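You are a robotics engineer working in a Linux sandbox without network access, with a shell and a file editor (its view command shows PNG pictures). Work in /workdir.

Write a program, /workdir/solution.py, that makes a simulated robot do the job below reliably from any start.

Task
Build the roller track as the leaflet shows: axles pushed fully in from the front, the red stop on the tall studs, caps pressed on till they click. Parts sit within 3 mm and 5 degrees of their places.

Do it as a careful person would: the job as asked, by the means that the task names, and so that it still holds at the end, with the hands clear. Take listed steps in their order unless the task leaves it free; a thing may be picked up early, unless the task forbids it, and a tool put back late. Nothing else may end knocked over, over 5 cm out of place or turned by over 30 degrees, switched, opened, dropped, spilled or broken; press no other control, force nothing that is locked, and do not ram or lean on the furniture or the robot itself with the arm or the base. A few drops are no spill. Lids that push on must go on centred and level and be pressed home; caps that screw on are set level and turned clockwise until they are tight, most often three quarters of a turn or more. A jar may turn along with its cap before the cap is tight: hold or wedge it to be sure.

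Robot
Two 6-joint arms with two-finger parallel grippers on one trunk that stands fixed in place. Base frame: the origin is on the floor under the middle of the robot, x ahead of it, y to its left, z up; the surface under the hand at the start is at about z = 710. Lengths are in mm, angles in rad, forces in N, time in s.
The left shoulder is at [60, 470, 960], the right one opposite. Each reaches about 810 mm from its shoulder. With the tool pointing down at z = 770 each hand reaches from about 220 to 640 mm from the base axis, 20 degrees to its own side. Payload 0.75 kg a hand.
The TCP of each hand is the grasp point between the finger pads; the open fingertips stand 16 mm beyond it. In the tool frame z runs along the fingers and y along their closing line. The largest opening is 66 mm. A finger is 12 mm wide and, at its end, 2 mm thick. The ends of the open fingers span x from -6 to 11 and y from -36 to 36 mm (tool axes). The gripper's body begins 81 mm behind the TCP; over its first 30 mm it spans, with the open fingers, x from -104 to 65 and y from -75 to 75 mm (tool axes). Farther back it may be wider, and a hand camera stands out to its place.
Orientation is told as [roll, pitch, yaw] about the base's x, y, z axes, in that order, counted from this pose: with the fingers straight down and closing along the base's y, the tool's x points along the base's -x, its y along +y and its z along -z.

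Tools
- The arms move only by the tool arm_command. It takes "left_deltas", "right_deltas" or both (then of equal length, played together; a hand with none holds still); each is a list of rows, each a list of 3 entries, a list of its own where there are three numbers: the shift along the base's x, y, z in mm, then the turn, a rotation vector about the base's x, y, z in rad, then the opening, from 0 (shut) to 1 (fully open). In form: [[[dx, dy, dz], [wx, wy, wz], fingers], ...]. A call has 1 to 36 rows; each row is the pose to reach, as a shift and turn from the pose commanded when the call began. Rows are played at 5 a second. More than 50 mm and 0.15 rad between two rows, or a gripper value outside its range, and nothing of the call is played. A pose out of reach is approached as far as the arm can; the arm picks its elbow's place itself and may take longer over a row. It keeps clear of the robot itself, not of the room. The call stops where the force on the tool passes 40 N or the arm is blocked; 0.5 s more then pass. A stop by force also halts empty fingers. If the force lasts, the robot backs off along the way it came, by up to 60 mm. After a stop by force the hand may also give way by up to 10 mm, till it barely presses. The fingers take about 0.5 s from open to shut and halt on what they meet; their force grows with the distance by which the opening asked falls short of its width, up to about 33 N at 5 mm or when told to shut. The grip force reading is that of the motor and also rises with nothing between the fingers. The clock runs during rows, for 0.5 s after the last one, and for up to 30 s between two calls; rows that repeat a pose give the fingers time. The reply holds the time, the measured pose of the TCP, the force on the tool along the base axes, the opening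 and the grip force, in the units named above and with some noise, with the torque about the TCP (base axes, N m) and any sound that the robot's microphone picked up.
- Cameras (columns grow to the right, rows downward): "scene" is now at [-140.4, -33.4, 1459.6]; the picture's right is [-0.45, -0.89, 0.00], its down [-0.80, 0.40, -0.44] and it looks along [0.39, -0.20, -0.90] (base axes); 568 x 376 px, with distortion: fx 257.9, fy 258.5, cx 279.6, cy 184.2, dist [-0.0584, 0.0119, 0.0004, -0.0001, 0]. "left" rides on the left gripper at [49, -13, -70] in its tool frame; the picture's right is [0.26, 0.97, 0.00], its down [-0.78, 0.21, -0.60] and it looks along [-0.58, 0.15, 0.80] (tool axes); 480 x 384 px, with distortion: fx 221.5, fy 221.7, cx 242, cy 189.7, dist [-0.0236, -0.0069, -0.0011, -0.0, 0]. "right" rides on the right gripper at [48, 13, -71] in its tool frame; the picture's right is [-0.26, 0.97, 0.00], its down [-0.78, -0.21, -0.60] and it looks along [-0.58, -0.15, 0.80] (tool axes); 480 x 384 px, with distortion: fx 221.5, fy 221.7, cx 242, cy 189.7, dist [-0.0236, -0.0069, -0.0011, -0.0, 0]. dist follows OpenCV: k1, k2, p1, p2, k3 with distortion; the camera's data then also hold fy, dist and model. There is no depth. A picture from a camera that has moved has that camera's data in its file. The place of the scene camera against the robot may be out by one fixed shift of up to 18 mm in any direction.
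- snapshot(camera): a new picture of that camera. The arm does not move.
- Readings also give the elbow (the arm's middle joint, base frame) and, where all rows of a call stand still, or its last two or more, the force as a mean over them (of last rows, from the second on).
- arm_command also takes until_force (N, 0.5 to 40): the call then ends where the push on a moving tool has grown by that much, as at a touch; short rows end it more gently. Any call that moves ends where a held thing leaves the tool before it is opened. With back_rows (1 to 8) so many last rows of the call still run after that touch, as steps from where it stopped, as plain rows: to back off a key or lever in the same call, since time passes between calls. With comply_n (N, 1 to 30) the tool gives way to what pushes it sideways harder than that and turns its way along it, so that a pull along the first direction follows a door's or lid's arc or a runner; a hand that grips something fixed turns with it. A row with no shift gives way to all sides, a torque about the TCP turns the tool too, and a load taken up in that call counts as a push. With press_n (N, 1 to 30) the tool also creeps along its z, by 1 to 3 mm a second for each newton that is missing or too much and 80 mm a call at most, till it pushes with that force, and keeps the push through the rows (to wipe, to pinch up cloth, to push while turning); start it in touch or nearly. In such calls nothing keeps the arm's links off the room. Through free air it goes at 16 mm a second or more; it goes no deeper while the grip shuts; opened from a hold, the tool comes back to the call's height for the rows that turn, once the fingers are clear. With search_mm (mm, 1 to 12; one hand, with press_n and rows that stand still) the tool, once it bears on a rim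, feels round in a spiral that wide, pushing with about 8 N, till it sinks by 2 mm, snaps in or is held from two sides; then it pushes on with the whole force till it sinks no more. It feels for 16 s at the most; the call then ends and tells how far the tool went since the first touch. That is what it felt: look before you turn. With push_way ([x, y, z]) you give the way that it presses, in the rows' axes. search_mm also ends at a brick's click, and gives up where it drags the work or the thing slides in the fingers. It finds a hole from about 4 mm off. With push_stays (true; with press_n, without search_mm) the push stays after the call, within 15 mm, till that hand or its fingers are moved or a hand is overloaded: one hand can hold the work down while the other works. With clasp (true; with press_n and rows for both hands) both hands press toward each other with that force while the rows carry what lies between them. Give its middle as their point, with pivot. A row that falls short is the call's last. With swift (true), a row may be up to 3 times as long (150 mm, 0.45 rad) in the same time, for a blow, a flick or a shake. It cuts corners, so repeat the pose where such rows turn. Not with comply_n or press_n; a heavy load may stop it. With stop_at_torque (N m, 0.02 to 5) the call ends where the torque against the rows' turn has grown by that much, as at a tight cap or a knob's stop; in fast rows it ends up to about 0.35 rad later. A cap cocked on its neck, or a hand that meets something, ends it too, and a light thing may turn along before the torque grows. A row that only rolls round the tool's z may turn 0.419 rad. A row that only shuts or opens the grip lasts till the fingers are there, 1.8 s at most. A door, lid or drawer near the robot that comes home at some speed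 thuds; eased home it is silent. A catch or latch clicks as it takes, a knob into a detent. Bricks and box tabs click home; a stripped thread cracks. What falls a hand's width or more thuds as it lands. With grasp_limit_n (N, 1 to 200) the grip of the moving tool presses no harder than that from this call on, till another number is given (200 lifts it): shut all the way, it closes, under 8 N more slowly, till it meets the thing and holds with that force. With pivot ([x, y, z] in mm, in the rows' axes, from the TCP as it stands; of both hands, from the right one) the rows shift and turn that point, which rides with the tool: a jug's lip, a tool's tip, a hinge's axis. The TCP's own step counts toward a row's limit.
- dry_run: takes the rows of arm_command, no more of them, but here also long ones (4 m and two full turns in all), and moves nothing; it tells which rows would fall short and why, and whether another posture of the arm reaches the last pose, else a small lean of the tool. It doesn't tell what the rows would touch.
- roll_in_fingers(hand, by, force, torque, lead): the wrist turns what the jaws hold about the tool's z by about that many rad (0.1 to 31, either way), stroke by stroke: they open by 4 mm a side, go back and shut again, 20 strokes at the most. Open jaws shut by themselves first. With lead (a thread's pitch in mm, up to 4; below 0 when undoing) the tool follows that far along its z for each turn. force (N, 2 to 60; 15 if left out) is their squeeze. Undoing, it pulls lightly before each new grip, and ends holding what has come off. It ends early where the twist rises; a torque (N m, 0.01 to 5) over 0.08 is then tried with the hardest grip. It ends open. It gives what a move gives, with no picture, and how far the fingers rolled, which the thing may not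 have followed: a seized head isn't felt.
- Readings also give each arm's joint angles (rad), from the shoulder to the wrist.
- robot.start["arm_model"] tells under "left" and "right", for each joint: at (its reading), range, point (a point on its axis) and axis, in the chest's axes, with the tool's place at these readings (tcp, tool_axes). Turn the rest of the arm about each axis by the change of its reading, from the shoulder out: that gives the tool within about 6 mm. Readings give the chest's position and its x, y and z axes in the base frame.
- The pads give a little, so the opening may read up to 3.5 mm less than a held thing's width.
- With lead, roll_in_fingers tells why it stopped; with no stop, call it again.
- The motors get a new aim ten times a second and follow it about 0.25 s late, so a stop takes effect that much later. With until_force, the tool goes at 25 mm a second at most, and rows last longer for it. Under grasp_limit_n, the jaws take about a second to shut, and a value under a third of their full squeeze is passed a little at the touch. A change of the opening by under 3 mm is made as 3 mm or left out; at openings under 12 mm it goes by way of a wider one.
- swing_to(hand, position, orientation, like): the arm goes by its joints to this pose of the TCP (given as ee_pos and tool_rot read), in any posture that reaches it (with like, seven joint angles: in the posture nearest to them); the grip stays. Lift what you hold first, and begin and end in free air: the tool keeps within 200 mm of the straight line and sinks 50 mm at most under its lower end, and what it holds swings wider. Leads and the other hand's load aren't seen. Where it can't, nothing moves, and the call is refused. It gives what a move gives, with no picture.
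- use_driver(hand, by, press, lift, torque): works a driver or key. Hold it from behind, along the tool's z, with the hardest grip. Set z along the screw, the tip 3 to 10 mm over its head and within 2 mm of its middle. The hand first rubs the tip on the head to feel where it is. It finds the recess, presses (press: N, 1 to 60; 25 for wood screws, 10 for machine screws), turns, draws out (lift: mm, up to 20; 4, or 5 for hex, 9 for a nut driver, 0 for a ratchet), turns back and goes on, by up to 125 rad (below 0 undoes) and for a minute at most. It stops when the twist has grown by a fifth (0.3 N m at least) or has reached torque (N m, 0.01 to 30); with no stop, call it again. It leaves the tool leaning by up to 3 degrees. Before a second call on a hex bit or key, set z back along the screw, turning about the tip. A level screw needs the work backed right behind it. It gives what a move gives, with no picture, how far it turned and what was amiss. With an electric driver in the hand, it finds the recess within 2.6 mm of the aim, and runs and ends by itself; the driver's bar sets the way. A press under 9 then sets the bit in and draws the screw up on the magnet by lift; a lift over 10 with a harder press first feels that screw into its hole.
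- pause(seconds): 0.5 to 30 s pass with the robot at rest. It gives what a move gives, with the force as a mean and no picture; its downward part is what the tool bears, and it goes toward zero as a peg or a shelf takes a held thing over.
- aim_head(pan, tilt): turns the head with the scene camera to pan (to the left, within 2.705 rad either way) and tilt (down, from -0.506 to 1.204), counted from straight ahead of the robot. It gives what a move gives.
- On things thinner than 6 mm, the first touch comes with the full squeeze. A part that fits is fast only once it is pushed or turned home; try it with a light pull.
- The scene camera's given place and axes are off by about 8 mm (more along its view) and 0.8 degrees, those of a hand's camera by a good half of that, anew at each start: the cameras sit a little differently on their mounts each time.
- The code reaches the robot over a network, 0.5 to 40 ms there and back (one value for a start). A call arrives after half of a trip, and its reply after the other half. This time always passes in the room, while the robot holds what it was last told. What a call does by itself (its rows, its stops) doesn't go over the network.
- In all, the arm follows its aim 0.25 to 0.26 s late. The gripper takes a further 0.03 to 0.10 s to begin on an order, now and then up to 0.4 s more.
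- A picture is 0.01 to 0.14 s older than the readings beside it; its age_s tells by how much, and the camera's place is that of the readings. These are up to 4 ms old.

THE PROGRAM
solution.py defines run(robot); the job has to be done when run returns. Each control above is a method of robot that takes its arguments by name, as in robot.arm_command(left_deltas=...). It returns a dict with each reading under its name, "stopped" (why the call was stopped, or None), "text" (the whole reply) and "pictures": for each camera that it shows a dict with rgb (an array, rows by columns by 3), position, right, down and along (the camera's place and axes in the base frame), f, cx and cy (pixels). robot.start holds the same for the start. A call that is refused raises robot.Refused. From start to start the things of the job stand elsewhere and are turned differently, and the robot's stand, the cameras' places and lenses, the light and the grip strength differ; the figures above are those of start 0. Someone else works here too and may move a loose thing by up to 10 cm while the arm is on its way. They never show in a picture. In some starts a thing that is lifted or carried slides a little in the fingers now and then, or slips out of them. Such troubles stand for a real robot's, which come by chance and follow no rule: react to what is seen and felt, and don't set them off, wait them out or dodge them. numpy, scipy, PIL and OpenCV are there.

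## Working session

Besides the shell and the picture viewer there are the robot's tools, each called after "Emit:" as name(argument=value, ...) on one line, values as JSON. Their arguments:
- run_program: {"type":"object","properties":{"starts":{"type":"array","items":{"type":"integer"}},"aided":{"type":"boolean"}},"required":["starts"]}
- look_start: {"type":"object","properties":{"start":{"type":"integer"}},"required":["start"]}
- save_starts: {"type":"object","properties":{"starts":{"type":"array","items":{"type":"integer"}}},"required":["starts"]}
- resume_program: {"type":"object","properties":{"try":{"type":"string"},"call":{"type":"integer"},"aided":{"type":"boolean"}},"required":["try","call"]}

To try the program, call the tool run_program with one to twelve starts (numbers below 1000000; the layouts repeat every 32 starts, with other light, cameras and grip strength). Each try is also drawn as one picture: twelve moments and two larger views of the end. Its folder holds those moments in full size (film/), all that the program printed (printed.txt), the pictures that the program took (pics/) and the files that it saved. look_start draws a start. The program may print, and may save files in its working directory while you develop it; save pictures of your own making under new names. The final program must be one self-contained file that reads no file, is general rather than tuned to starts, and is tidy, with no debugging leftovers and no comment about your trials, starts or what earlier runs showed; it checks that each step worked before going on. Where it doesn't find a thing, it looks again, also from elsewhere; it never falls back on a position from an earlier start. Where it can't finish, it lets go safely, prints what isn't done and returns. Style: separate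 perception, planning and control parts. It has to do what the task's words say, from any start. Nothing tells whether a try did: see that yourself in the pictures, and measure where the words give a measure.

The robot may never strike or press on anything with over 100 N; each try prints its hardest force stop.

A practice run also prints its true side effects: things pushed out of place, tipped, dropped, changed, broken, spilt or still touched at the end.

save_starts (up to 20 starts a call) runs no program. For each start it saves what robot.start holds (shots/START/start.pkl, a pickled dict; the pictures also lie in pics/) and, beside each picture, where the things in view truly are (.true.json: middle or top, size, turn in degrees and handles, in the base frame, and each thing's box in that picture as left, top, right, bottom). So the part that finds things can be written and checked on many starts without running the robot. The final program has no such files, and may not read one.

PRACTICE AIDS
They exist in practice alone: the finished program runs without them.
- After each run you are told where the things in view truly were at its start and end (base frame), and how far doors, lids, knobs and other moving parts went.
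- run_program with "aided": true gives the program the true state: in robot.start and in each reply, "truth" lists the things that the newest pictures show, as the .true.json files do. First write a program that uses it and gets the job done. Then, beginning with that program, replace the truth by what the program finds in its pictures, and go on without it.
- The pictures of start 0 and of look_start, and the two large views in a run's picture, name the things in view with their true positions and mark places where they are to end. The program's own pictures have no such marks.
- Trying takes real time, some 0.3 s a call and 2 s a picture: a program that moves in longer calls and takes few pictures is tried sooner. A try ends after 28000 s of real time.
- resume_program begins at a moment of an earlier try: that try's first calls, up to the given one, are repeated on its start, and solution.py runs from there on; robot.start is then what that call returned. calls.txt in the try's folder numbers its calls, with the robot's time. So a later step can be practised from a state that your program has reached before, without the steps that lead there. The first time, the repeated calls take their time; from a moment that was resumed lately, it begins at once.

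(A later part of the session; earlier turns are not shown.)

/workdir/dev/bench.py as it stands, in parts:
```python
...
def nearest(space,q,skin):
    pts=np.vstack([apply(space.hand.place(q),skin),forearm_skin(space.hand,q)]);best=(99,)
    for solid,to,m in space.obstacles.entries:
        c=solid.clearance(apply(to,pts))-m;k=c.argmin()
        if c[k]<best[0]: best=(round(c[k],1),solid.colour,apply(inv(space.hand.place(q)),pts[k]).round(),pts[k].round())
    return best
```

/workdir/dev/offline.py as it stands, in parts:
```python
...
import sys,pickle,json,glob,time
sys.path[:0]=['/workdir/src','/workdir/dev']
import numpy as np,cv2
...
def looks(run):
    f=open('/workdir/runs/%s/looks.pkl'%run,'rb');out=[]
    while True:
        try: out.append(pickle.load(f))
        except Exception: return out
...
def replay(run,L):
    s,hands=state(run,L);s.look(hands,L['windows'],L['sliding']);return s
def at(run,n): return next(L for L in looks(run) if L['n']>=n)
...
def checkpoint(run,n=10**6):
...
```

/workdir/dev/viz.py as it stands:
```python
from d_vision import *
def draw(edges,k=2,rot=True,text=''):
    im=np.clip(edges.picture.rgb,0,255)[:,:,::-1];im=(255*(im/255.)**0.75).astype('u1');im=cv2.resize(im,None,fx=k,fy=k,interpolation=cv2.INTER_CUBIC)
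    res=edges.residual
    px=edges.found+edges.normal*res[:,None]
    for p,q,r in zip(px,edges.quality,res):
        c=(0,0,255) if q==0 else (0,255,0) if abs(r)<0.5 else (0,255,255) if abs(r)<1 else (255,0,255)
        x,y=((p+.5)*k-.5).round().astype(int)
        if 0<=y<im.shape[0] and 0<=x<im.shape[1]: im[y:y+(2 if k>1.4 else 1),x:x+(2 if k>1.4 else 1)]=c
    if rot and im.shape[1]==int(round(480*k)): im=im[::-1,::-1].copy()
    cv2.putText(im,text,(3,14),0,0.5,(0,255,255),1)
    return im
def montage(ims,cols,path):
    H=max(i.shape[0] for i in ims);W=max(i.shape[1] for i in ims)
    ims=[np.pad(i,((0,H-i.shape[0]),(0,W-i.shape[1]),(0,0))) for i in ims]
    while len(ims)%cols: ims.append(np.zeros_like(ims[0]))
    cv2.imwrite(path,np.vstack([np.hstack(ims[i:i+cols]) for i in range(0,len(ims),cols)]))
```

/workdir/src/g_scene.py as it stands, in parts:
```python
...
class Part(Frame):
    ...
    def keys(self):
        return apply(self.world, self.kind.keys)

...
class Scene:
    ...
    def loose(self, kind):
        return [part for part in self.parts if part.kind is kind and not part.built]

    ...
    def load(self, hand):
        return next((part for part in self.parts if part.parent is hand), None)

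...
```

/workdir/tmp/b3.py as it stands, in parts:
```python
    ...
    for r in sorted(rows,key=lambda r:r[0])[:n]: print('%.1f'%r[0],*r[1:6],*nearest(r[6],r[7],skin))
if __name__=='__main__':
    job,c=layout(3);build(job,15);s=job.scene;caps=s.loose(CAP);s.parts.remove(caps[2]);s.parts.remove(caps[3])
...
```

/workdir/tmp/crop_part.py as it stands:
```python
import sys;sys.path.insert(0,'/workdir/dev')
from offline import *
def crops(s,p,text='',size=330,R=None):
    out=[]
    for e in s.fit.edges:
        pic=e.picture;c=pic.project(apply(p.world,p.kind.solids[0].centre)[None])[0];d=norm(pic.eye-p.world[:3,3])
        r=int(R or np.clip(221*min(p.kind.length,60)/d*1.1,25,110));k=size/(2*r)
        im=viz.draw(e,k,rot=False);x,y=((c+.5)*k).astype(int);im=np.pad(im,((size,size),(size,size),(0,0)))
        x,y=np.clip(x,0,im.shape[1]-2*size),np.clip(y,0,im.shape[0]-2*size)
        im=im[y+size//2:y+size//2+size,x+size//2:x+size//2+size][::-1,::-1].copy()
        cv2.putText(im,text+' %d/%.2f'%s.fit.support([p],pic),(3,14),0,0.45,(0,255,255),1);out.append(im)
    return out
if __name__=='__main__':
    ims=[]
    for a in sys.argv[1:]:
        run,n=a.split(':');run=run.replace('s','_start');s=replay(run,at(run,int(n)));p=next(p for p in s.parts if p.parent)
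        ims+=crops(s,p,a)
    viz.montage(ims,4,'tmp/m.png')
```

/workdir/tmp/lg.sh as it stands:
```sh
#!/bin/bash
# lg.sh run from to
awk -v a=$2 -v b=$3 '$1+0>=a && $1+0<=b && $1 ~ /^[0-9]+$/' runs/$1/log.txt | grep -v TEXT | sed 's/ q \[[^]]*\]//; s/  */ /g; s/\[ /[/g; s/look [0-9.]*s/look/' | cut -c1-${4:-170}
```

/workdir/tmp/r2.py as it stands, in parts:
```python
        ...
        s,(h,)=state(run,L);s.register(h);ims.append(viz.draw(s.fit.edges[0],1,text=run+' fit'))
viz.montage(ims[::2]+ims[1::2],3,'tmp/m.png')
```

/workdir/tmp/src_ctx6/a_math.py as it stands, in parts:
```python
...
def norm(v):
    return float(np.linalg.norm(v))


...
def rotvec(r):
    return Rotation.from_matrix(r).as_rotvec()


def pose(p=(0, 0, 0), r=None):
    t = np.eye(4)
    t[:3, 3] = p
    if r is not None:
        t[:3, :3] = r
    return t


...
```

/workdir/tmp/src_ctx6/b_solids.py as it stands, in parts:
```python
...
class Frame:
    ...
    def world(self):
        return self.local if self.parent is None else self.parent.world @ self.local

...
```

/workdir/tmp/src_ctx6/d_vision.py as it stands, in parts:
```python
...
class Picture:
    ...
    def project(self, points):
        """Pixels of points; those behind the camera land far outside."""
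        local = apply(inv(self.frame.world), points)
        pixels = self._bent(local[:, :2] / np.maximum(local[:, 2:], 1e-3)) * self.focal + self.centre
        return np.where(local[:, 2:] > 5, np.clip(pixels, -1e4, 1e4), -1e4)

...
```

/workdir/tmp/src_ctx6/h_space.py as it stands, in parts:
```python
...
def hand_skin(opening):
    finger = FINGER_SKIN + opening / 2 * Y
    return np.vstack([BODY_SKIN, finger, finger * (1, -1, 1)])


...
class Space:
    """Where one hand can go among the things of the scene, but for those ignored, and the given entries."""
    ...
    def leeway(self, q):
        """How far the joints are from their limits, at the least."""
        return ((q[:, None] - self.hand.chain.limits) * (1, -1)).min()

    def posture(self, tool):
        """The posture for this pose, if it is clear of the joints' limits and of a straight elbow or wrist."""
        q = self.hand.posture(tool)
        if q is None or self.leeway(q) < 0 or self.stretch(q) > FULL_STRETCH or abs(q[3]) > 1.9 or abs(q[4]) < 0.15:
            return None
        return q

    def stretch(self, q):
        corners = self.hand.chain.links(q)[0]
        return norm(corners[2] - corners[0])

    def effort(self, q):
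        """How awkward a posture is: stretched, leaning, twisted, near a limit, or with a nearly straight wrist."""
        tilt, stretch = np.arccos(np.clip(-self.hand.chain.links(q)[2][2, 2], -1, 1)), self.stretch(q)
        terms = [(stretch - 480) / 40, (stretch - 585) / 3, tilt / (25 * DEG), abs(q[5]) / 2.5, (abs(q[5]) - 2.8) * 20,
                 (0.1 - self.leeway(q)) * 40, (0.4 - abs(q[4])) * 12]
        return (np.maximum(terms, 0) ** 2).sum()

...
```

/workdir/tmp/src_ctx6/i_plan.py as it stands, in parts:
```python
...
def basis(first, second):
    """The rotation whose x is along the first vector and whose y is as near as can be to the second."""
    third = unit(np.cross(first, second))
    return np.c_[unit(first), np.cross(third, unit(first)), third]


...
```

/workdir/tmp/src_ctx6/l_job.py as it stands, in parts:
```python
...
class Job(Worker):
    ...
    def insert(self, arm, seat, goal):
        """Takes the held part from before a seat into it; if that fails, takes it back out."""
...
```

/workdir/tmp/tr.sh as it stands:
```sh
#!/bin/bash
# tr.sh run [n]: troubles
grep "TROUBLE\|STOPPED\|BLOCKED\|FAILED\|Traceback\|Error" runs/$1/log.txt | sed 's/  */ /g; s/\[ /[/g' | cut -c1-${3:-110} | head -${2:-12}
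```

```bash
cd /workdir; grep -n "=== step\|BLOCKED" runs/023_start37/log.txt | sed 's/  */ /g' | awk '$2>0' | sed -n '9,30p' | cut -c1-90; n=$(grep BLOCKED runs/023_start37/log.txt | head -1 | awk '{print $1}'); tmp/lg.sh 023_start37 $((n-14)) $((n+16)) 210
```

```text
496: 401 453.8 === step 9 axle [-105.]
559: 459 512.8 === step 10 axle [-63.]
623: 518 576.7 === step 11 axle [-21.]
687: 577 641.8 === step 12 axle [21.]
750: 635 702.0 === step 13 axle [63.]
779: 659 731.2 BLOCKED axle 104 0 [ 5.7 4.2 -1.5]
789: 668 738.4 BLOCKED axle 104 1 [ 7.5 5.2 -1. ]
799: 677 745.5 BLOCKED axle 104 2 [ 8. 5.5 -1.3]
812: 689 753.8 BLOCKED axle 104 3 [ 6.4 4.9 -1.1]
822: 698 761.2 BLOCKED axle 104 4 [ 6.7 5.3 -1.9]
838: 711 771.9 BLOCKED axle 104 0 [ 5.9 6.5 -1.4]
848: 720 779.0 BLOCKED axle 104 1 [ 6.5 4.6 -0.5]
858: 729 786.1 BLOCKED axle 104 2 [ 6.6 6.2 -1.8]
902: 773 832.3 === step 14 axle [105.]
932: 799 876.3 BLOCKED axle 104 0 [ 6.3 6.4 -2.2]
979: 846 918.5 === step 15 stop []
1021: 883 963.7 === step 16 cap [ 48. -143.1]
1100: 952 1050.2 === step 17 cap [ -48. -143.1]
1180:1023 1143.1 === step 18 cap [ 48. 143.1]
1209:1048 1170.5 BLOCKED cap 6.2 0 [ 5.7 -4.3 -4. ]
1239:1075 1193.9 === step 19 cap [-48. 143.1]
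1268:1100 1217.8 BLOCKED cap 6.2 0 [ 4.1 -4.6 -4.8]
 645 710.9 move r 3 miss [-0.2 -0. -0.9 0.1 0.1 -0.2] F [2.6, 1.6, -4.5] w 14.5
 646 710.9 look kit 403/0.85 r [0.5 -0.3 0.3 -0.2 -0. -0.1] axle [-0.1 0.8 -0.1 0.1 0.1 -1.2] 124/0.64
 646 710.9 approach 0.9
 647 715.6 move r 19 miss [-0.7 -0.6 -0.6 -0.2 0.3 0.1] F [-2.5, -5.1, 2.2] w 14.5
 648 724.0 move l 32 miss [-0.4 -0.4 1.1 -0.2 0.1 -0. ] F [0.4, -0.9, 1.5] w 66.0
 650 724.0 look kit 1056/0.84 l [-0.9 0.9 -1.8 0.3 0.3 0.2] r [0.5 -0.6 0.5 0.1 0.1 -0. ] axle [0.6 0.2 -1. 0. 0. -0.1] 223/0.74
 651 725.3 move r 2 miss [0.3 -0.6 -1.2 -0.1 0.2 -0.1] F [-2.8, -4.7, 1.4] w 14.5
 653 725.3 look kit 1045/0.83 l [-0.1 -0.5 0.4 -0.1 0. -0.1] r [-0.5 0.2 -0.5 -0.1 0.1 0. ] axle [-0. 0.2 -0.4 0.1 -0.5 -0.1] 222/0.73
 653 725.3 keys [-0.3 -0.4 -1.3 -0.3 -0.4 -1.6]
 654 726.4 move r 1 miss [-0.7 0.7 -1.2 -0.3 0.2 -0. ] F [-2.7, -4.0, 0.9] w 14.5
 656 726.4 look kit 1039/0.82 l [-0.2 -0.1 0.6 -0. -0.1 0. ] r [0.6 -0.2 -0.1 -0. 0. -0. ] axle [-0.1 0.1 -0. 0.2 -0.2 -0.1] 225/0.72
 656 726.4 keys [-0. 0.5 -1.5 -0. 0.5 -1.4]
 657 731.2 move r 20 miss [-4.4 0.5 -2.1 -0.2 0.5 0.2] F [-5.7, -4.2, 1.5] w 14.5
 659 731.2 look kit 1008/0.82 l [0.1 -0.3 -0.1 0. -0.1 -0.1] r [-0.2 0.4 0.1 0.1 -0. 0. ] axle [0. -0.1 -0.6 0.1 -0.7 0.1] 216/0.67
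 659 731.2 keys [-4.7 0.8 -1.5 -4.7 0.8 -1.7]
 659 731.2 BLOCKED axle 104 0 [5.7 4.2 -1.5]
 660 732.5 move r 2 miss [0.9 1.9 1.7 0.3 -0.2 -0.4] F [3.9, 4.8, -3.0] w 14.5
 662 732.5 look kit 1035/0.82 l [0.8 0.6 0.1 -0. -0. 0.1] r [-0.4 -0.6 -0.1 -0.1 0. 0. ] axle [-0. -0.1 -0.1 -0. -0.1 0.1] 211/0.74
 662 732.5 keys [0.5 0.3 2.1 0.5 0.9 1.8]
 663 733.5 move r 1 miss [-0.7 -0.6 -0. 0.1 -0.1 0.1] F [-3.9, -4.9, 1.1] w 14.5
 665 733.5 look kit 1026/0.83 l [-0.1 0.1 -0.2 0. 0. 0. ] r [0.4 0.1 -0.3 0.1 0.1 -0. ] axle [0. -0.1 0.1 0.1 0.2 0.1] 218/0.72
 665 733.5 keys [-0.4 -0.5 -0.6 -0.4 -0.5 -0.4]
 666 738.4 move r 20 miss [-4.8 -0.8 -3.4 -0.5 0.4 0.5] F [-7.5, -5.2, 0.9] w 14.5
 668 738.4 look kit 1006/0.83 l [-0.6 -0.2 -0.4 0. 0.1 -0.1] r [0.3 0.4 0.9 0.1 -0. -0. ] axle [0.1 -0. -0.5 0.1 -0.4 0. ] 210/0.72
 668 738.4 keys [-4.8 0.2 -2.3 -4.8 -0.2 -2.3]
 668 738.4 BLOCKED axle 104 1 [7.5 5.2 -1. ]
 669 739.6 move r 2 miss [0. 0.3 0.9 -0.1 -0.1 -0. ] F [3.8, 6.4, -3.6] w 14.5
 671 739.6 look kit 1030/0.82 l [-0.1 0.1 -0.2 0. 0. 0. ] r [0.1 -0.1 -0.1 -0. -0. -0. ] axle [0.1 -0. -0.2 0. -0.1 0.1] 213/0.73
 671 739.6 keys [0. -0.2 1.2 0. 0. 1. ]
 672 740.6 move r 1 miss [0.3 0. 0.2 0.2 0.2 -0.1] F [-4.1, -4.6, 0.0] w 14.5
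 674 740.6 look kit 1018/0.83 l [0.2 -0.2 0.7 -0.1 -0.1 0. ] r [-0.7 -0.3 -0.8 0. 0.2 0.1] axle [-0.1 -0. 0.1 0.1 -0.1 0. ] 211/0.72
 674 740.6 keys [-0.4 -0.3 -1.4 -0.4 -0.2 -1.1]
 675 745.5 move r 20 miss [-4.9 -0.5 -2.5 -0.5 0.6 -0. ] F [-8.0, -5.5, 1.2] w 14.5
```

```bash
cd /workdir; cat > tmp/crop_tip.py <<'EOF'
import sys;sys.path.insert(0,'/workdir/dev')
from offline import *
def crop(s,e,point,text,R=22,size=330,over=True):
    pic=e.picture;c=pic.project(point[None])[0];d=norm(pic.eye-point);r=int(np.clip(221*R/d,14,110));k=size/(2*r)
    if over: im=viz.draw(e,k,rot=False)
    else:
        im=np.clip(pic.rgb,0,255)[:,:,::-1];im=(255*(im/255.)**0.6).astype('u1');im=cv2.resize(im,None,fx=k,fy=k,interpolation=cv2.INTER_CUBIC)
    x,y=((c+.5)*k).astype(int);im=np.pad(im,((size,size),(size,size),(0,0)))
    x,y=np.clip(x,0,im.shape[1]-2*size),np.clip(y,0,im.shape[0]-2*size)
    im=im[y+size//2:y+size//2+size,x+size//2:x+size//2+size][::-1,::-1].copy()
    cv2.putText(im,text+' d%d'%d,(3,14),0,0.45,(0,255,255),1);return im
if __name__=='__main__':
    ims=[]
    for a in sys.argv[1:]:
        run,n=a.split(':');run=run.replace('s','_start');s=replay(run,at(run,int(n)));p=next(p for p in s.parts if p.parent)
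        for e in s.fit.edges: ims+=[crop(s,e,p.keys[0],a,over=o) for o in (0,1)]
    viz.montage(ims,4,'tmp/m.png')
EOF
python3 tmp/crop_tip.py 023s37:656 023s37:659 023s37:668
```

```text
(no output)
```

View /workdir/tmp/m.png

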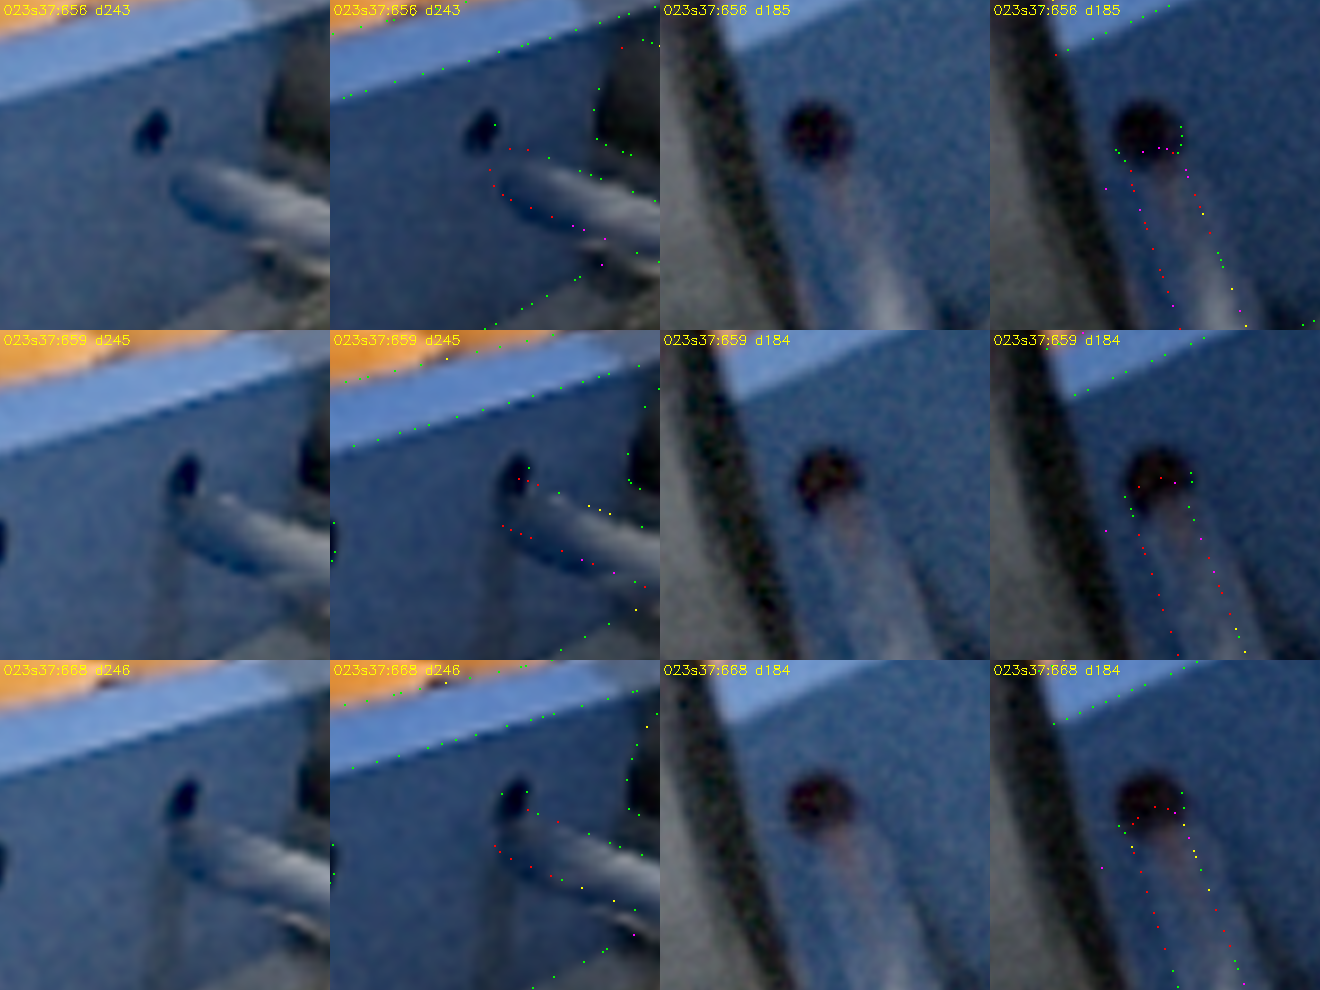

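```bash
cd /workdir; cat runs/023_*/log.txt runs/020_*/log.txt | grep BLOCKED | awk '{print $4,$5,$6}' | sort | uniq -c | tr '\n' ';' | sed 's/  */ /g'; echo; tmp/tr.sh 023_start38; n=$(grep TROUBLE runs/023_start38/log.txt | head -1 | awk '{print $1}'); tmp/lg.sh 023_start38 $((n-24)) $((n+8)) 190
```

```text
 22 axle 104 0; 18 axle 104 1; 17 axle 104 2; 16 axle 104 3; 15 axle 104 4; 2 axle 105 0; 1 axle 105 1; 2 axle 9 0; 3 cap 6.2 0; 1 cap 6.2 1; 7 rail 52.2 0; 1 rail 52.2 1; 4 rail 74.2 0; 1 rail 74.2 1; 1 rail 74.2 2; 1 rail 74.2 3; 5 roller 28.3 0;
 72 84.8 TROUBLE 0 the rail would not go down
 91 111.8 BLOCKED rail 74.2 0 [-2. -1.4 -0.1]
 100 119.3 BLOCKED rail 74.2 1 [0.6 0.7 -1.7]
 109 126.7 BLOCKED rail 74.2 2 [-2.6 -0.6 -1.7]
 118 134.1 BLOCKED rail 74.2 3 [-2.1 -1.2 0.2]
 134 149.6 STOPPED arm_command stopped in row 6 (right hand): the force on the tool passed its limit at 40 N (
 135 152.1 STOPPED arm_command stopped in row 9 (right hand): the arm was blocked; the commanded pose is now t
 135 152.1 TROUBLE 1 the right arm was stopped: stopped in row 9 (right hand): the arm was blocked; the comman
 137 157.2 TROUBLE 2 no clear way was found
 138 158.2 TROUBLE 3 no clear way was found
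 139 159.3 TROUBLE 4 no clear way was found
 140 160.4 TROUBLE 5 no clear way was found
 48 65.8 move r 1 miss [-0.1 1.7 -0.2 0.1 -0.1 0.3] F [8.5, 5.3, -4.2] w 13.9
 50 65.8 look kit 1772/0.84 l [-0.3 0.2 -0.6 0.1 0.1 -0. ] r [-0. 0. 0.6 0.1 0. 0.1] rail [0.3 0. -0.2 0. 0.1 0. ] 322/0.93
 50 65.8 keys [-1. 2. 1.3 0.7 2. 0. ]
 51 66.8 move r 1 miss [1.6 -0.7 -0.4 -0.3 -0.1 -0.3] F [7.7, 5.5, -3.3] w 13.9
 53 66.8 look kit 1764/0.84 l [0.2 -0.3 1.1 -0.1 -0.1 -0. ] r [0. 0.3 0.3 0. -0.1 -0. ] rail [0.1 -0. 0.2 0. -0. 0. ] 313/0.95
 53 66.8 keys [2.7 -0.4 -0.8 1. -0.4 0.4]
 54 71.7 move r 20 miss [-0.8 1. -2.5 -0.1 -0. 0.3] F [0.9, 1.2, 0.3] w 13.9
 56 71.7 look kit 1626/0.86 l [0.1 -0.4 0.3 -0.1 0.1 -0. ] r [-0.4 -0.4 -0.1 0. -0.1 -0. ] rail [-0.1 0. -0.2 0.2 -2. -0. ] 331/0.91
 56 71.7 keys [-2.1 -0.5 -7.7 -0.2 -0.3 2.7]
 57 72.9 move r 2 miss [0.6 0.5 -0.7 -0.1 0.1 0. ] F [2.0, 1.7, -0.2] w 13.9
 59 72.9 look kit 1545/0.85 l [0.5 0.2 -0. 0. 0.1 0. ] r [-0.7 0.1 -0.7 0. -0. 0. ] rail [-0.1 -0. -0.1 0. -0.2 -0. ] 343/0.88
 59 72.9 keys [-0.4 0.5 -2.1 0.1 0.5 -0.7]
 60 77.7 move r 20 miss [-0.3 -0.9 -1.9 -0.2 0.1 -0.2] F [-0.7, 0.3, -0.7] w 13.9
 62 77.7 look kit 1541/0.84 l [-0.1 0.3 -0.1 0.1 -0. -0. ] r [0.3 0.2 0.6 0.2 0. -0. ] rail [0.3 0.1 -0.2 -0. -0. -0.1] 358/0.89
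 62 77.7 keys [0.4 -0.5 -1.3 -0.3 -0.5 -0.8]
 62 77.7 keys [0.4 -0.5 44.4 -0.3 -0.5 44.9]
 63 79.7 move r 6 miss [-0. -0.5 1.6 -0. -0. -0.2] F [-3.3, -2.4, 3.8] w 13.9
 65 79.7 look kit 1497/0.69 l [-0.5 0.4 -0.7 0.1 0. 0. ] r [-0.6 0.1 -0.5 0. 0.1 0.1] rail [-0.1 0. -0.3 -0.1 -0.2 -0.2] 344/0.80
 65 79.7 keys [-0.5 -0.7 3.7 -0.5 -0.7 4.9]
 66 80.8 move r 1 miss [0.3 -0.8 3.6 -0.1 0. -0.2] F [-13.5, -8.9, 8.3] w 13.9
 68 80.8 look kit 1439/0.72 l [-0.2 -0.1 -0. 0. -0. -0. ] r [-0.2 0.4 0.5 0.1 -0. -0. ] rail [-0.1 0. 0.1 -0. 0. -0.1] 317/0.82
 68 80.8 keys [0.7 -0.5 4.6 -0.4 -0.5 4.5]
 69 81.8 move r 1 miss [0.1 -0.5 4.5 0. -0.1 -0.2] F [-13.7, -7.5, 9.6] w 13.9
 71 81.8 look kit 1426/0.73 l [0.1 -0.4 -0. -0.1 -0. -0. ] r [0.1 0.1 -0. 0. -0. -0. ] rail [0.1 0. 0. 0.1 -0. -0.1] 319/0.84
 71 81.8 keys [0.7 -0.2 4.6 -0.1 -0.2 4.5]
 71 81.8 keys [0.7 -0.2 4.6 -0.1 -0.2 4.5]
 72 84.8 move r 11 miss [-1.3 -0.4 -4.2 -0.2 0.1 -0.2] F [-1.4, 0.5, -6.5] w 13.9
 72 84.8 TROUBLE 0 the rail would not go down
 72 84.8 approach 5.3
 73 88.9 move l 17 miss [0.4 -0.7 -0.8 -0.1 0.1 -0. ] F [4.5, -2.9, 0.8] w 65.9
 74 89.8 move r 1 miss [0.4 -0.7 -0.9 -0.1 -0.1 -0.3] F [-1.5, 1.3, -6.0] w 13.9
 75 94.7 move l 17 miss [-0.4 1.3 0.7 0. -0.2 0.1] F [-3.3, 5.7, 1.8] w 65.9
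 77 94.7 look kit 1680/0.83 l [-0.2 -0.2 0.3 -0.1 0.1 -0.1] r [1. -0.5 -0.4 -0. 0.1 0.1] rail [0. -0.1 1.7 -0.1 -2.2 0.3] 313/0.93
 77 94.7 approach 5.5
 78 99.2 move l 17 miss [0.6 -1.3 0.7 -0.1 0.1 0. ] F [4.7, -3.6, 0.6] w 65.9
 79 100.0 move r 1 miss [-0.5 0.4 -2.1 -0.1 0.1 0.1] F [8.9, 6.3, -4.3] w 13.9
 80 104.9 move l 17 miss [-0.6 0.9 -0.8 0.1 0.3 0.1] F [-3.3, 4.7, 0.8] w 65.9
```

```bash
cd /workdir; python3 - <<'EOF'
import pickle,numpy as np
np.set_printoptions(precision=3,suppress=True,linewidth=200)
C,M=pickle.load(open('runs/023_start38/calls.pkl','rb'))
for m in M:
    if m[0] in(60,63,66,69): print(m[0],'want',m[2],'q',m[3],'aim',m[4])
for c in C:
    if c[0] in(63,66,69): print(c[3]['right_moment'],c[3]['right_tool_rot'])
EOF
python3 tmp/crop_part.py 023s38:71; python3 - <<'EOF'
import cv2
cv2.imwrite('/workdir/tmp/m.png',cv2.imread('/workdir/runs/023_start38/fit/0071.jpg'))
EOF
```

```text
60 want [0.567 0.804 1.237 0.439 0.866 1.794] q [0.567 0.806 1.239 0.436 0.864 1.798] aim [0.564 0.796 1.236 0.447 0.863 1.794]
63 want [0.567 0.883 1.244 0.473 0.793 1.74 ] q [0.567 0.878 1.248 0.471 0.792 1.744] aim [0.564 0.874 1.244 0.48  0.789 1.739]
66 want [0.566 0.888 1.243 0.48  0.788 1.735] q [0.565 0.88  1.246 0.475 0.792 1.744] aim [0.563 0.879 1.231 0.488 0.785 1.735]
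69 want [0.565 0.891 1.241 0.478 0.79  1.737] q [0.565 0.88  1.246 0.475 0.792 1.744] aim [0.563 0.882 1.228 0.485 0.787 1.736]
[-0.69, 0.05, 0.05] [0.094, 0.417, -1.454]
[-1.1, -0.16, -0.28] [0.094, 0.421, -1.458]
[-1.22, -0.21, -0.35] [0.094, 0.421, -1.458]
```

View /workdir/tmp/m.png

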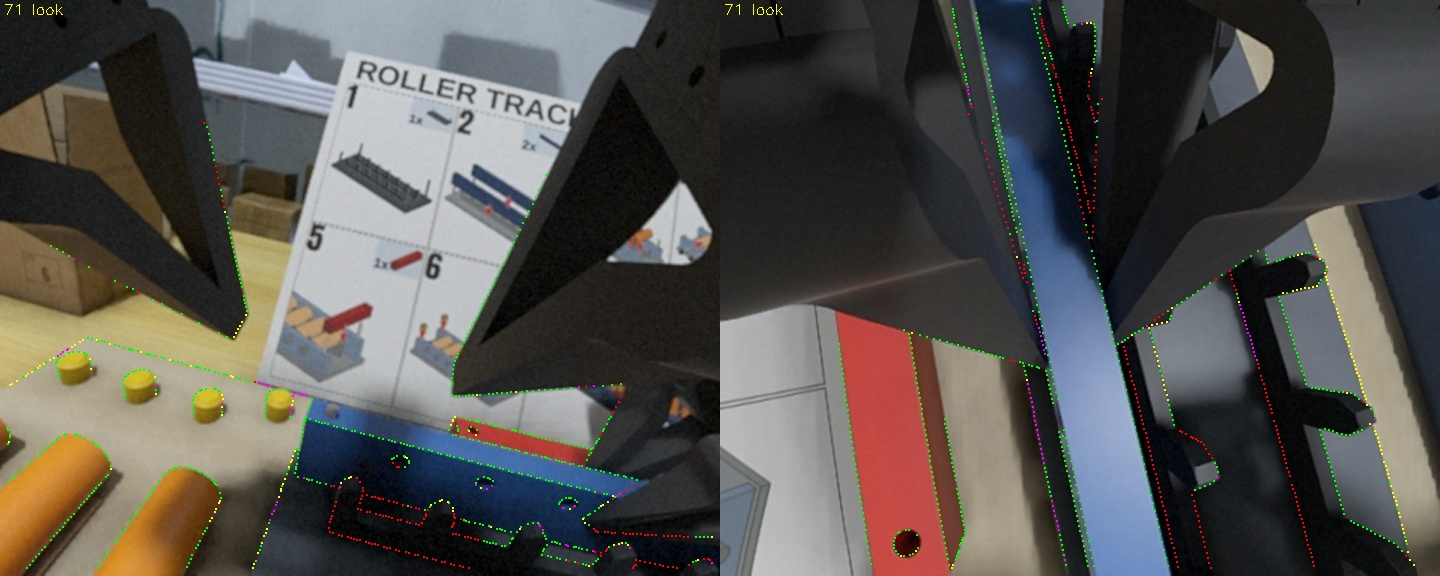

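```bash
cd /workdir; tmp/lg.sh 023_start38 81 137 150 | grep -v "look kit" | head -60; cat runs/023_*/log.txt | grep " placed " | sed 's/  */ /g; s/\[ /[/' | awk '{print $4,$6}' | tr -d '[' | python3 -c "
import sys,collections,numpy as np
d=collections.defaultdict(list)
for l in sys.stdin: k,v=l.split();d[k].append(float(v))
for k,v in d.items(): print(k,len(v),np.percentile(v,[0,10,50,90,100]).round(1))"
```

```text
 83 106.0 move r 1 miss [0.4 -0.9 -1.8 -0.1 -0.1 -0.1] F [0.6, 0.1, -0.7] w 13.9
 85 106.0 keys [0.8 -0.8 0.2 0.5 -0.8 -0.3]
 86 107.0 move r 1 miss [0.3 0.1 -0.9 0. 0.1 -0.2] F [2.5, 1.0, 0.6] w 13.9
 88 107.0 keys [0.2 -0.1 -2.5 -0.6 -0.1 -1.1]
 89 111.8 move r 20 miss [-0.7 -0.2 -0.7 0. -0. 0.1] F [2.0, 1.4, 0.1] w 13.9
 91 111.8 keys [-1.3 -0.5 -3.8 -0.3 -0.4 3. ]
 91 111.8 BLOCKED rail 74.2 0 [-2. -1.4 -0.1]
 92 113.2 move r 3 miss [0. -0.1 -2.1 -0.2 0. 0.1] F [6.6, 5.3, -5.1] w 13.9
 94 113.2 keys [-1.2 -0. -2.6 -0. -0. -2.7]
 95 114.5 move r 1 miss [-0.1 -0.4 1.8 -0. 0. 0.2] F [6.4, 4.2, -4.5] w 13.9
 97 114.5 keys [0.2 -0.8 1.1 0.8 -0.8 1.2]
 98 119.3 move r 20 miss [-1.4 0.7 0.2 0. -0.1 0.4] F [-0.6, -0.7, 1.7] w 13.9
 100 119.3 keys [-2.2 -0.9 -4.7 -0.6 -0.7 5.3]
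 100 119.3 BLOCKED rail 74.2 1 [0.6 0.7 -1.7]
 101 120.7 move r 3 miss [-0.6 -0.4 -2.2 -0.1 0. -0.1] F [7.8, 5.2, -5.8] w 13.9
 103 120.7 keys [0.3 0.6 -2.4 -0.2 0.6 -1.3]
 104 121.8 move r 1 miss [0.1 -0.8 1.5 0.1 0.2 0.1] F [1.2, 0.2, -0.8] w 13.9
 106 121.8 keys [-0.9 -1. 1.8 0.2 -1. 1.3]
 107 126.7 move r 20 miss [-0.4 0.4 0.1 0.1 -0.2 0.2] F [2.6, 0.6, 1.7] w 13.9
 109 126.7 keys [-1.1 -0.6 -3.4 -0.3 -0.5 5.2]
 109 126.7 BLOCKED rail 74.2 2 [-2.6 -0.6 -1.7]
 110 128.2 move r 3 miss [-2.2 -0.7 -4.1 -0.5 0.5 0.2] F [5.4, 3.8, -5.7] w 13.9
 112 128.2 keys [-2.8 -1.2 -6.6 -2.1 -1.2 -4.2]
 113 129.2 move r 1 miss [0.7 -0.5 1.8 0.1 0.1 -0.3] F [5.6, 3.0, -4.6] w 13.9
 115 129.2 keys [0.6 0. 2. -0.4 0. 1.4]
 116 134.1 move r 20 miss [0.2 -0.3 0.7 0.2 -0.2 -0.1] F [2.1, 1.2, -0.2] w 13.9
 118 134.1 keys [1.7 -0.5 -0.7 -0.1 -0.4 4. ]
 118 134.1 BLOCKED rail 74.2 3 [-2.1 -1.2 0.2]
 119 135.3 move r 2 miss [-0.2 0.3 -1.1 0. -0.1 0.1] F [-0.9, 0.3, -5.7] w 13.9
 121 135.3 keys [-0.8 0. -1.5 0.7 0. -2.6]
 122 136.3 move r 1 miss [0.5 -0.2 0.1 0.1 0.2 -0.1] F [-7.5, -4.9, -0.7] w 13.9
 124 136.3 keys [0.7 -0.5 1. 0.3 -0.5 0.2]
 125 141.2 move r 20 miss [0.5 0.3 0.4 0.1 -0.2 -0.1] F [3.1, 1.0, -0.6] w 13.9
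 127 141.2 keys [0.8 0. -1. -0.2 0.1 1.5]
 128 142.4 move r 2 miss [0.6 0.4 0.4 0. -0.3 -0.1] F [2.3, 1.8, -0.5] w 13.9
 130 142.4 keys [1.1 0.6 0.7 0.5 0.6 0.8]
 131 147.2 move r 20 miss [0.1 -0.4 1. 0.2 -0.1 0.1] F [-3.3, -0.7, -0.9] w 13.9
 133 147.2 keys [0. 0.3 2.6 0.4 0.3 0.3]
 133 147.2 keys [0. 0.3 48.3 0.4 0.3 46. ]
 134 149.6 STOPPED arm_command stopped in row 6 (right hand): the force on the tool passed its limit at 40 N (the readings are from after the stop); t
 134 149.6 keys [2.4 -0. 24.7 1.4 -0. 23.2]
 135 152.1 STOPPED arm_command stopped in row 9 (right hand): the arm was blocked; the commanded pose is now the measured one
 135 152.1 TROUBLE 1 the right arm was stopped: stopped in row 9 (right hand): the arm was blocked; the commanded pose is now the measured one
 135 152.1 approach 8.5
 136 156.2 move l 17 miss [0.1 -0.1 4.9 0.1 0.1 -0.2] F [4.5, -2.8, 1.3] w 65.9
 137 157.2 move l 1 miss [-0.4 0.8 5.2 0.1 0.2 0.2] F [2.7, -1.6, 0.6] w 65.9
 137 157.2 TROUBLE 2 no clear way was found
 137 157.2 approach 12.2
rail 11 [-0.2  0.   0.3  1.   5.4]
roller 30 [-0.4 -0.1  0.5  1.5  2. ]
axle 28 [-0.6 -0.2  1.1  2.8  4.2]
stop 3 [-0.8 -0.7 -0.3 -0.1  0. ]
cap 11 [-4.5 -3.5 -3.1 -2.5 -2.5]
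```

```bash
cd /workdir; grep "fetch\|=== step\|TROUBLE\|target stop\|target cap\|relocate\| stop \[\| cap \[" runs/023_start42/log.txt | sed 's/  */ /g; s/\[ /[/g' | grep -v "look \|step [2-9] \|step 1[0-3] \|fetch .* \[-1\|fetch .* \[3" | cut -c1-130 | head -30; cat > tmp/r5.py <<'EOF'
import sys;sys.path.insert(0,'/workdir/dev')
from offline import *
last=None
for L in looks(sys.argv[1]):
    p=[l[1] for l in L['parts'] if l[0]==sys.argv[2] and not l[3]]
    if p:
        p=p[0]
        if last is None or norm((p-last)[:3,3])>4: print(L['n'],p[:3,3],np.degrees(rotvec(p[:3,:3])));last=p
EOF
python3 tmp/r5.py 023_start42 stop; grep "fetch\|TROUBLE" runs/023_start35/log.txt | tail -12 | sed 's/  */ /g; s/\[ /[/g' | cut -c1-100 | head -5
```

```text
 0 0.0 === step 0 survey []
 5 3.2 seek stop [103.6 -0.9 11.3] 0.85
 5 3.2 stop [102.8 0.1 11.3] 32 1.0
 8 10.4 seek cap [62.8 277.1 9.5] 1.18
 8 10.4 seek cap [78.6 321.5 8.9] 1.15
 8 10.4 seek cap [78.9 225.1 9.2] 1.18
 8 10.4 seek cap [77.3 320.6 9.6] 0.32
 8 10.4 cap [62.3 276.4 9.5] 25 1.0
 8 10.4 cap [78.8 320.1 8.9] 14 1.0
 8 10.4 cap [79.4 224.6 9.1] 19 1.0
 8 10.4 cap [79.2 320.9 9.6] 15 1.0
 10 15.3 seek cap [79.2 176.4 9.2] 1.24
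 10 15.3 cap [79.6 176.4 9.2] 19 1.0
 22 36.8 === step 1 rail [48]
 149 180.4 fetch 2.1 right [-0.3 20.3 40.9] None
 504 532.2 TROUBLE 0 the axle would not go in
 761 807.0 === step 14 axle [105.]
 830 884.2 === step 15 stop []
 830 884.2 fetch 10.7 right [102.2 -0.2 10.2] None
 832 890.4 target stop 112/0.00 [0. 0. 0.]
 832 890.4 relocate stop 112 0.0 -> 81 0.8 score 1.17 [-20.9 39.7 0.1] [-0.2 -0.4 1.9]
 832 890.4 TROUBLE 0 the stop has moved
 833 891.9 TROUBLE 1 no stop can be brought to its place
 833 891.9 TROUBLE 2 no stop can be brought to its place
 833 891.9 TROUBLE 3 no stop can be brought to its place
 833 891.9 TROUBLE 4 no stop can be brought to its place
 833 891.9 TROUBLE 5 no stop can be brought to its place
 833 891.9 TROUBLE 6 no stop can be brought to its place
 833 891.9 TROUBLE 7 no stop can be brought to its place
10 [102.7   0.4  11.2] [ 0.2 -0.   0.3]
1009 1119.6 fetch 13.8 left [80.9 272.9 7.6] [-135. 120. 8.5]
1036 1154.6 fetch 0.6 right [-135.5 119.3 8.5] None
1081 1206.3 fetch 19.8 left [80.5 223.7 7.7] [-135. 120. 8.5]
1093 1225.1 TROUBLE 0 no clear way was found
1125 1264.1 TROUBLE 0 no cap can be brought to its place
```

```bash
cd /workdir; for f in runs/01[5-9]_*/log.txt runs/02*/log.txt; do grep -B1 "has moved\|no longer" $f | grep "relocate\|no longer" | sed "s|^|$(echo $f | cut -d/ -f2)|; s/  */ /g; s/\[ /[/g" | cut -c1-125 | head -3; done; ls runs | grep -c "^01[5-9]\|^02"; for n in 4 5; do python3 -c "
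import sys;sys.path.insert(0,'dev')
from bench import *
" 2>/dev/null; done; sed -n 1,40p dev/bench.py
```

```text
019_start12 622 618.3 relocate cap 33 0.0 -> 33 0.0 score -0.5 [0. 0. 0.] [0. 0. 0.]
019_start12 622 618.3 TROUBLE 0 the cap is no longer where it was
020_start14 40 65.2 relocate rail 203 0.4 -> 204 0.4 score 0.42 [0. 0. -0.] [-0. 0. -0.]
020_start14 40 65.2 TROUBLE 1 the rail is no longer where it was
020_start14 84 136.4 relocate rail 130 0.38 -> 161 0.46 score 0.27 [0.2 0.4 0.2] [0.3 0.9 -0. ]
021_start53 215 218.7 relocate cap 60 0.0 -> 50 0.14 score 0.18 [-1.2 17.6 0. ] [-0.1 0. 0.1]
021_start53 215 218.7 TROUBLE the cap is no longer where it was
023_start41 24 41.7 relocate rail 157 0.02 -> 98 0.85 score 0.77 [-10.4 24.2 1.1] [2.7 -0.1 -1.9]
023_start42 832 890.4 relocate stop 112 0.0 -> 81 0.8 score 1.17 [-20.9 39.7 0.1] [-0.2 -0.4 1.9]
023_start51 24 44.6 relocate rail 170 0.18 -> 127 0.82 score 0.72 [-22.5 3.3 -2. ] [-0.2 -0.7 -12.4]
32
"""Scene from the truth of a layout, for planning tests."""
from offline import *
class Still:
    def __init__(s,n): s.start=pickle.load(open('/workdir/shots/%d/start.pkl'%n,'rb'))
def layout(n,seed=None):
    d=json.load(open('/workdir/shots/%d/pics/000_scene.true.json'%n))['things']
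    a=np.array([t['centre'] for t in d if 'axle' in t['name']]);c=np.r_[a[:,0].min()+114,a[:,1].max()+214.5,722]
    job=Job(Still(n));s=job.scene
    for arm in job.arms:
        h=arm.hand;h.base=inv(pose(c))
        if seed is not None: h.errors=np.random.default_rng(seed+len(h.side)).multivariate_normal(h.errors,np.where(np.arange(27)[:,None]<6,0.05,0.7)*h.prior)
        h.set(job.rest_posture(arm),66)
    for t in d:
        for k in (RAIL,STOP):
            if k.name in t['name']: s.parts.append(Part(k,pose((np.array(t['centre'])-c)*(1,1,0),rot(Z*(t['yaw']%180-90)*DEG))@k.rest,spread(1,1)))
    s.parts+=[Part(ROLLER,t,spread(1,1)) for t in RUNNERS]+[Part(AXLE,t,spread(1,1)) for t in SADDLES]
    s.parts+=[Part(CAP,pose((x,y,8.5)),spread(1,1)) for x,y in ((66.5,190.5),(80,224.6),(73.3,260),(80,320))]
    return job,c
def describe(tr):
    if not tr.hand: return '--'
    z=tr.grip[:3,2];tool=tr.picked@tr.grip
    return '%s%.0f'%(tr.hand.side[0],tr.cost)
def build(job,upto):
    s=job.scene
    todo=[(RAIL,pose((x,0,33))) for x in (48,-48)]+[(ROLLER,pose((0,y,41.7))) for y in SLOTS]+[(AXLE,pose((-3.6,y,42))) for y in SLOTS]+[(STOP,pose((0,-STUD_Y,65),rot(Z*np.pi/2)))]
    for k,t in todo[:upto]: p=s.loose(k)[-1];p.local=t;p.built=True
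def nearest(space,q,skin):
    pts=np.vstack([apply(space.hand.place(q),skin),forearm_skin(space.hand,q)]);best=(99,)
    for solid,to,m in space.obstacles.entries:
        c=solid.clearance(apply(to,pts))-m;k=c.argmin()
        if c[k]<best[0]: best=(round(c[k],1),solid.colour,apply(inv(space.hand.place(q)),pts[k]).round(),pts[k].round())
    return best
```

```bash
cd /workdir; cat > tmp/r6.py <<'EOF'
import sys;sys.path.insert(0,'/workdir/dev')
from bench import *
job=checkpoint('023_start35');s=job.scene
print([p.world[:3,3] for p in s.loose(CAP)])
p=s.loose(CAP)[0]
closing=np.vstack([hand_skin(30),hand_skin(18)])
for h in s.hands:
    sp=Space(s,h,(),[p]);rows=[]
    for lean in np.arange(0,70,5):
        r=rot(Y*lean*DEG)@basis(np.cross(Y,-Z),Y)
        for sg in(1,-1):
          r=rot(Y*sg*lean*DEG)@basis(np.cross(Y,-Z),Y);g=pose((0,0,1)-r@(FINGER_X,0,FINGER_END-5),r)
          for a in range(0,360,10):
            t=p.world@pose(r=rot(Z*a*DEG))@g;q=h.posture(t)
            if q is not None and sp.stretch(q)<612 and sp.leeway(q)>-0.05:
                rows.append((sg*lean,a,round(sp.stretch(q)),round(sp.leeway(q),2),round(sp.effort(q),1),nearest(sp,q,closing)[:2],round(q[4],2),round(q[3],2)))
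    print(h.side,len(rows))
    for r in sorted(rows,key=lambda r:r[4]+25*max(1-r[5][0],0))[:7]: print('  ',*[(float(x[0]),x[1]) if isinstance(x,tuple) else x for x in r])
EOF
python3 tmp/r6.py;  tmp/lg.sh 023_start35 1088 1097 150
```

```text
[array([ 80.3, 175.9,   7.6])]
left 16
   -50 340 583 -0.05 48.3 (1.5, 'board') 0.26 0.34
   -50 350 583 -0.04 48.0 (-0.2, 'wood') 0.24 -0.37
   -60 340 569 -0.03 48.3 (-2.0, 'other') 0.14 2.1
   -60 350 568 -0.03 49.2 (-2.1, 'other') 0.12 -2.38
   50 160 580 -0.04 46.5 (-4.7, 'board') 0.23 0.39
   50 170 580 -0.04 46.1 (-4.8, 'board') 0.22 -0.41
   -55 340 575 -0.03 48.3 (-5.5, 'board') 0.13 0.91
right 92
   -40 80 573 0.06 10.7 (-4.8, 'blue') 0.46 0.28
   -40 70 570 0.07 8.8 (-6.7, 'blue') 0.41 -0.04
   -40 90 581 0.02 19.7 (-6.6, 'blue') 0.59 0.46
   40 230 574 0.04 14.4 (-6.9, 'blue') 0.53 -0.61
   -40 50 578 0.03 17.1 (-6.9, 'blue') 0.55 -0.58
   -35 70 583 0.02 18.7 (-7.0, 'orange') 0.59 -0.05
   35 230 586 -0.0 27.0 (-7.0, 'blue') 0.67 -0.44
1088 1220.1 move l 1 miss [0.8 0.1 -0.4 0.2 0.1 -0.3] F [-6.7, 7.3, 3.7] w 29.9
1089 1220.1 look kit 122/0.88 l [0.1 -0.2 -0. -0.2 0. -0.1]
1089 1220.1 close 44/0.73 [1.4 -0.2 -0.6]
1091 1222.2 move l 3 miss [0.7 -1.2 1.3 -0. -0. -0.2] F [6.2, -7.4, -5.0] w 16.7
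1092 1222.2 look kit 275/0.86 l [0.3 0.3 1.1 -0.1 -0. 0.1] cap [1.2 -0. 0.6 0.1 11.3 -0. ] 52/0.73
1092 1222.2 approach 53.8
1093 1225.1 move r 10 miss [1.2 1. -0.6 0.2 0.2 0.3] F [4.8, 1.0, 0.0] w 0.0
1093 1225.1 TROUBLE 0 no clear way was found
1094 1226.2 approach 14.1
1095 1229.2 move l 10 miss [0.7 0.5 -0.2 0.2 -0.1 0.3] F [-4.6, 4.4, 4.1] w 16.7
1096 1235.7 move r 23 miss [1.2 -0.5 0.8 -0.3 0. -0.4] F [-6.4, -2.3, 1.1] w 66.0
```

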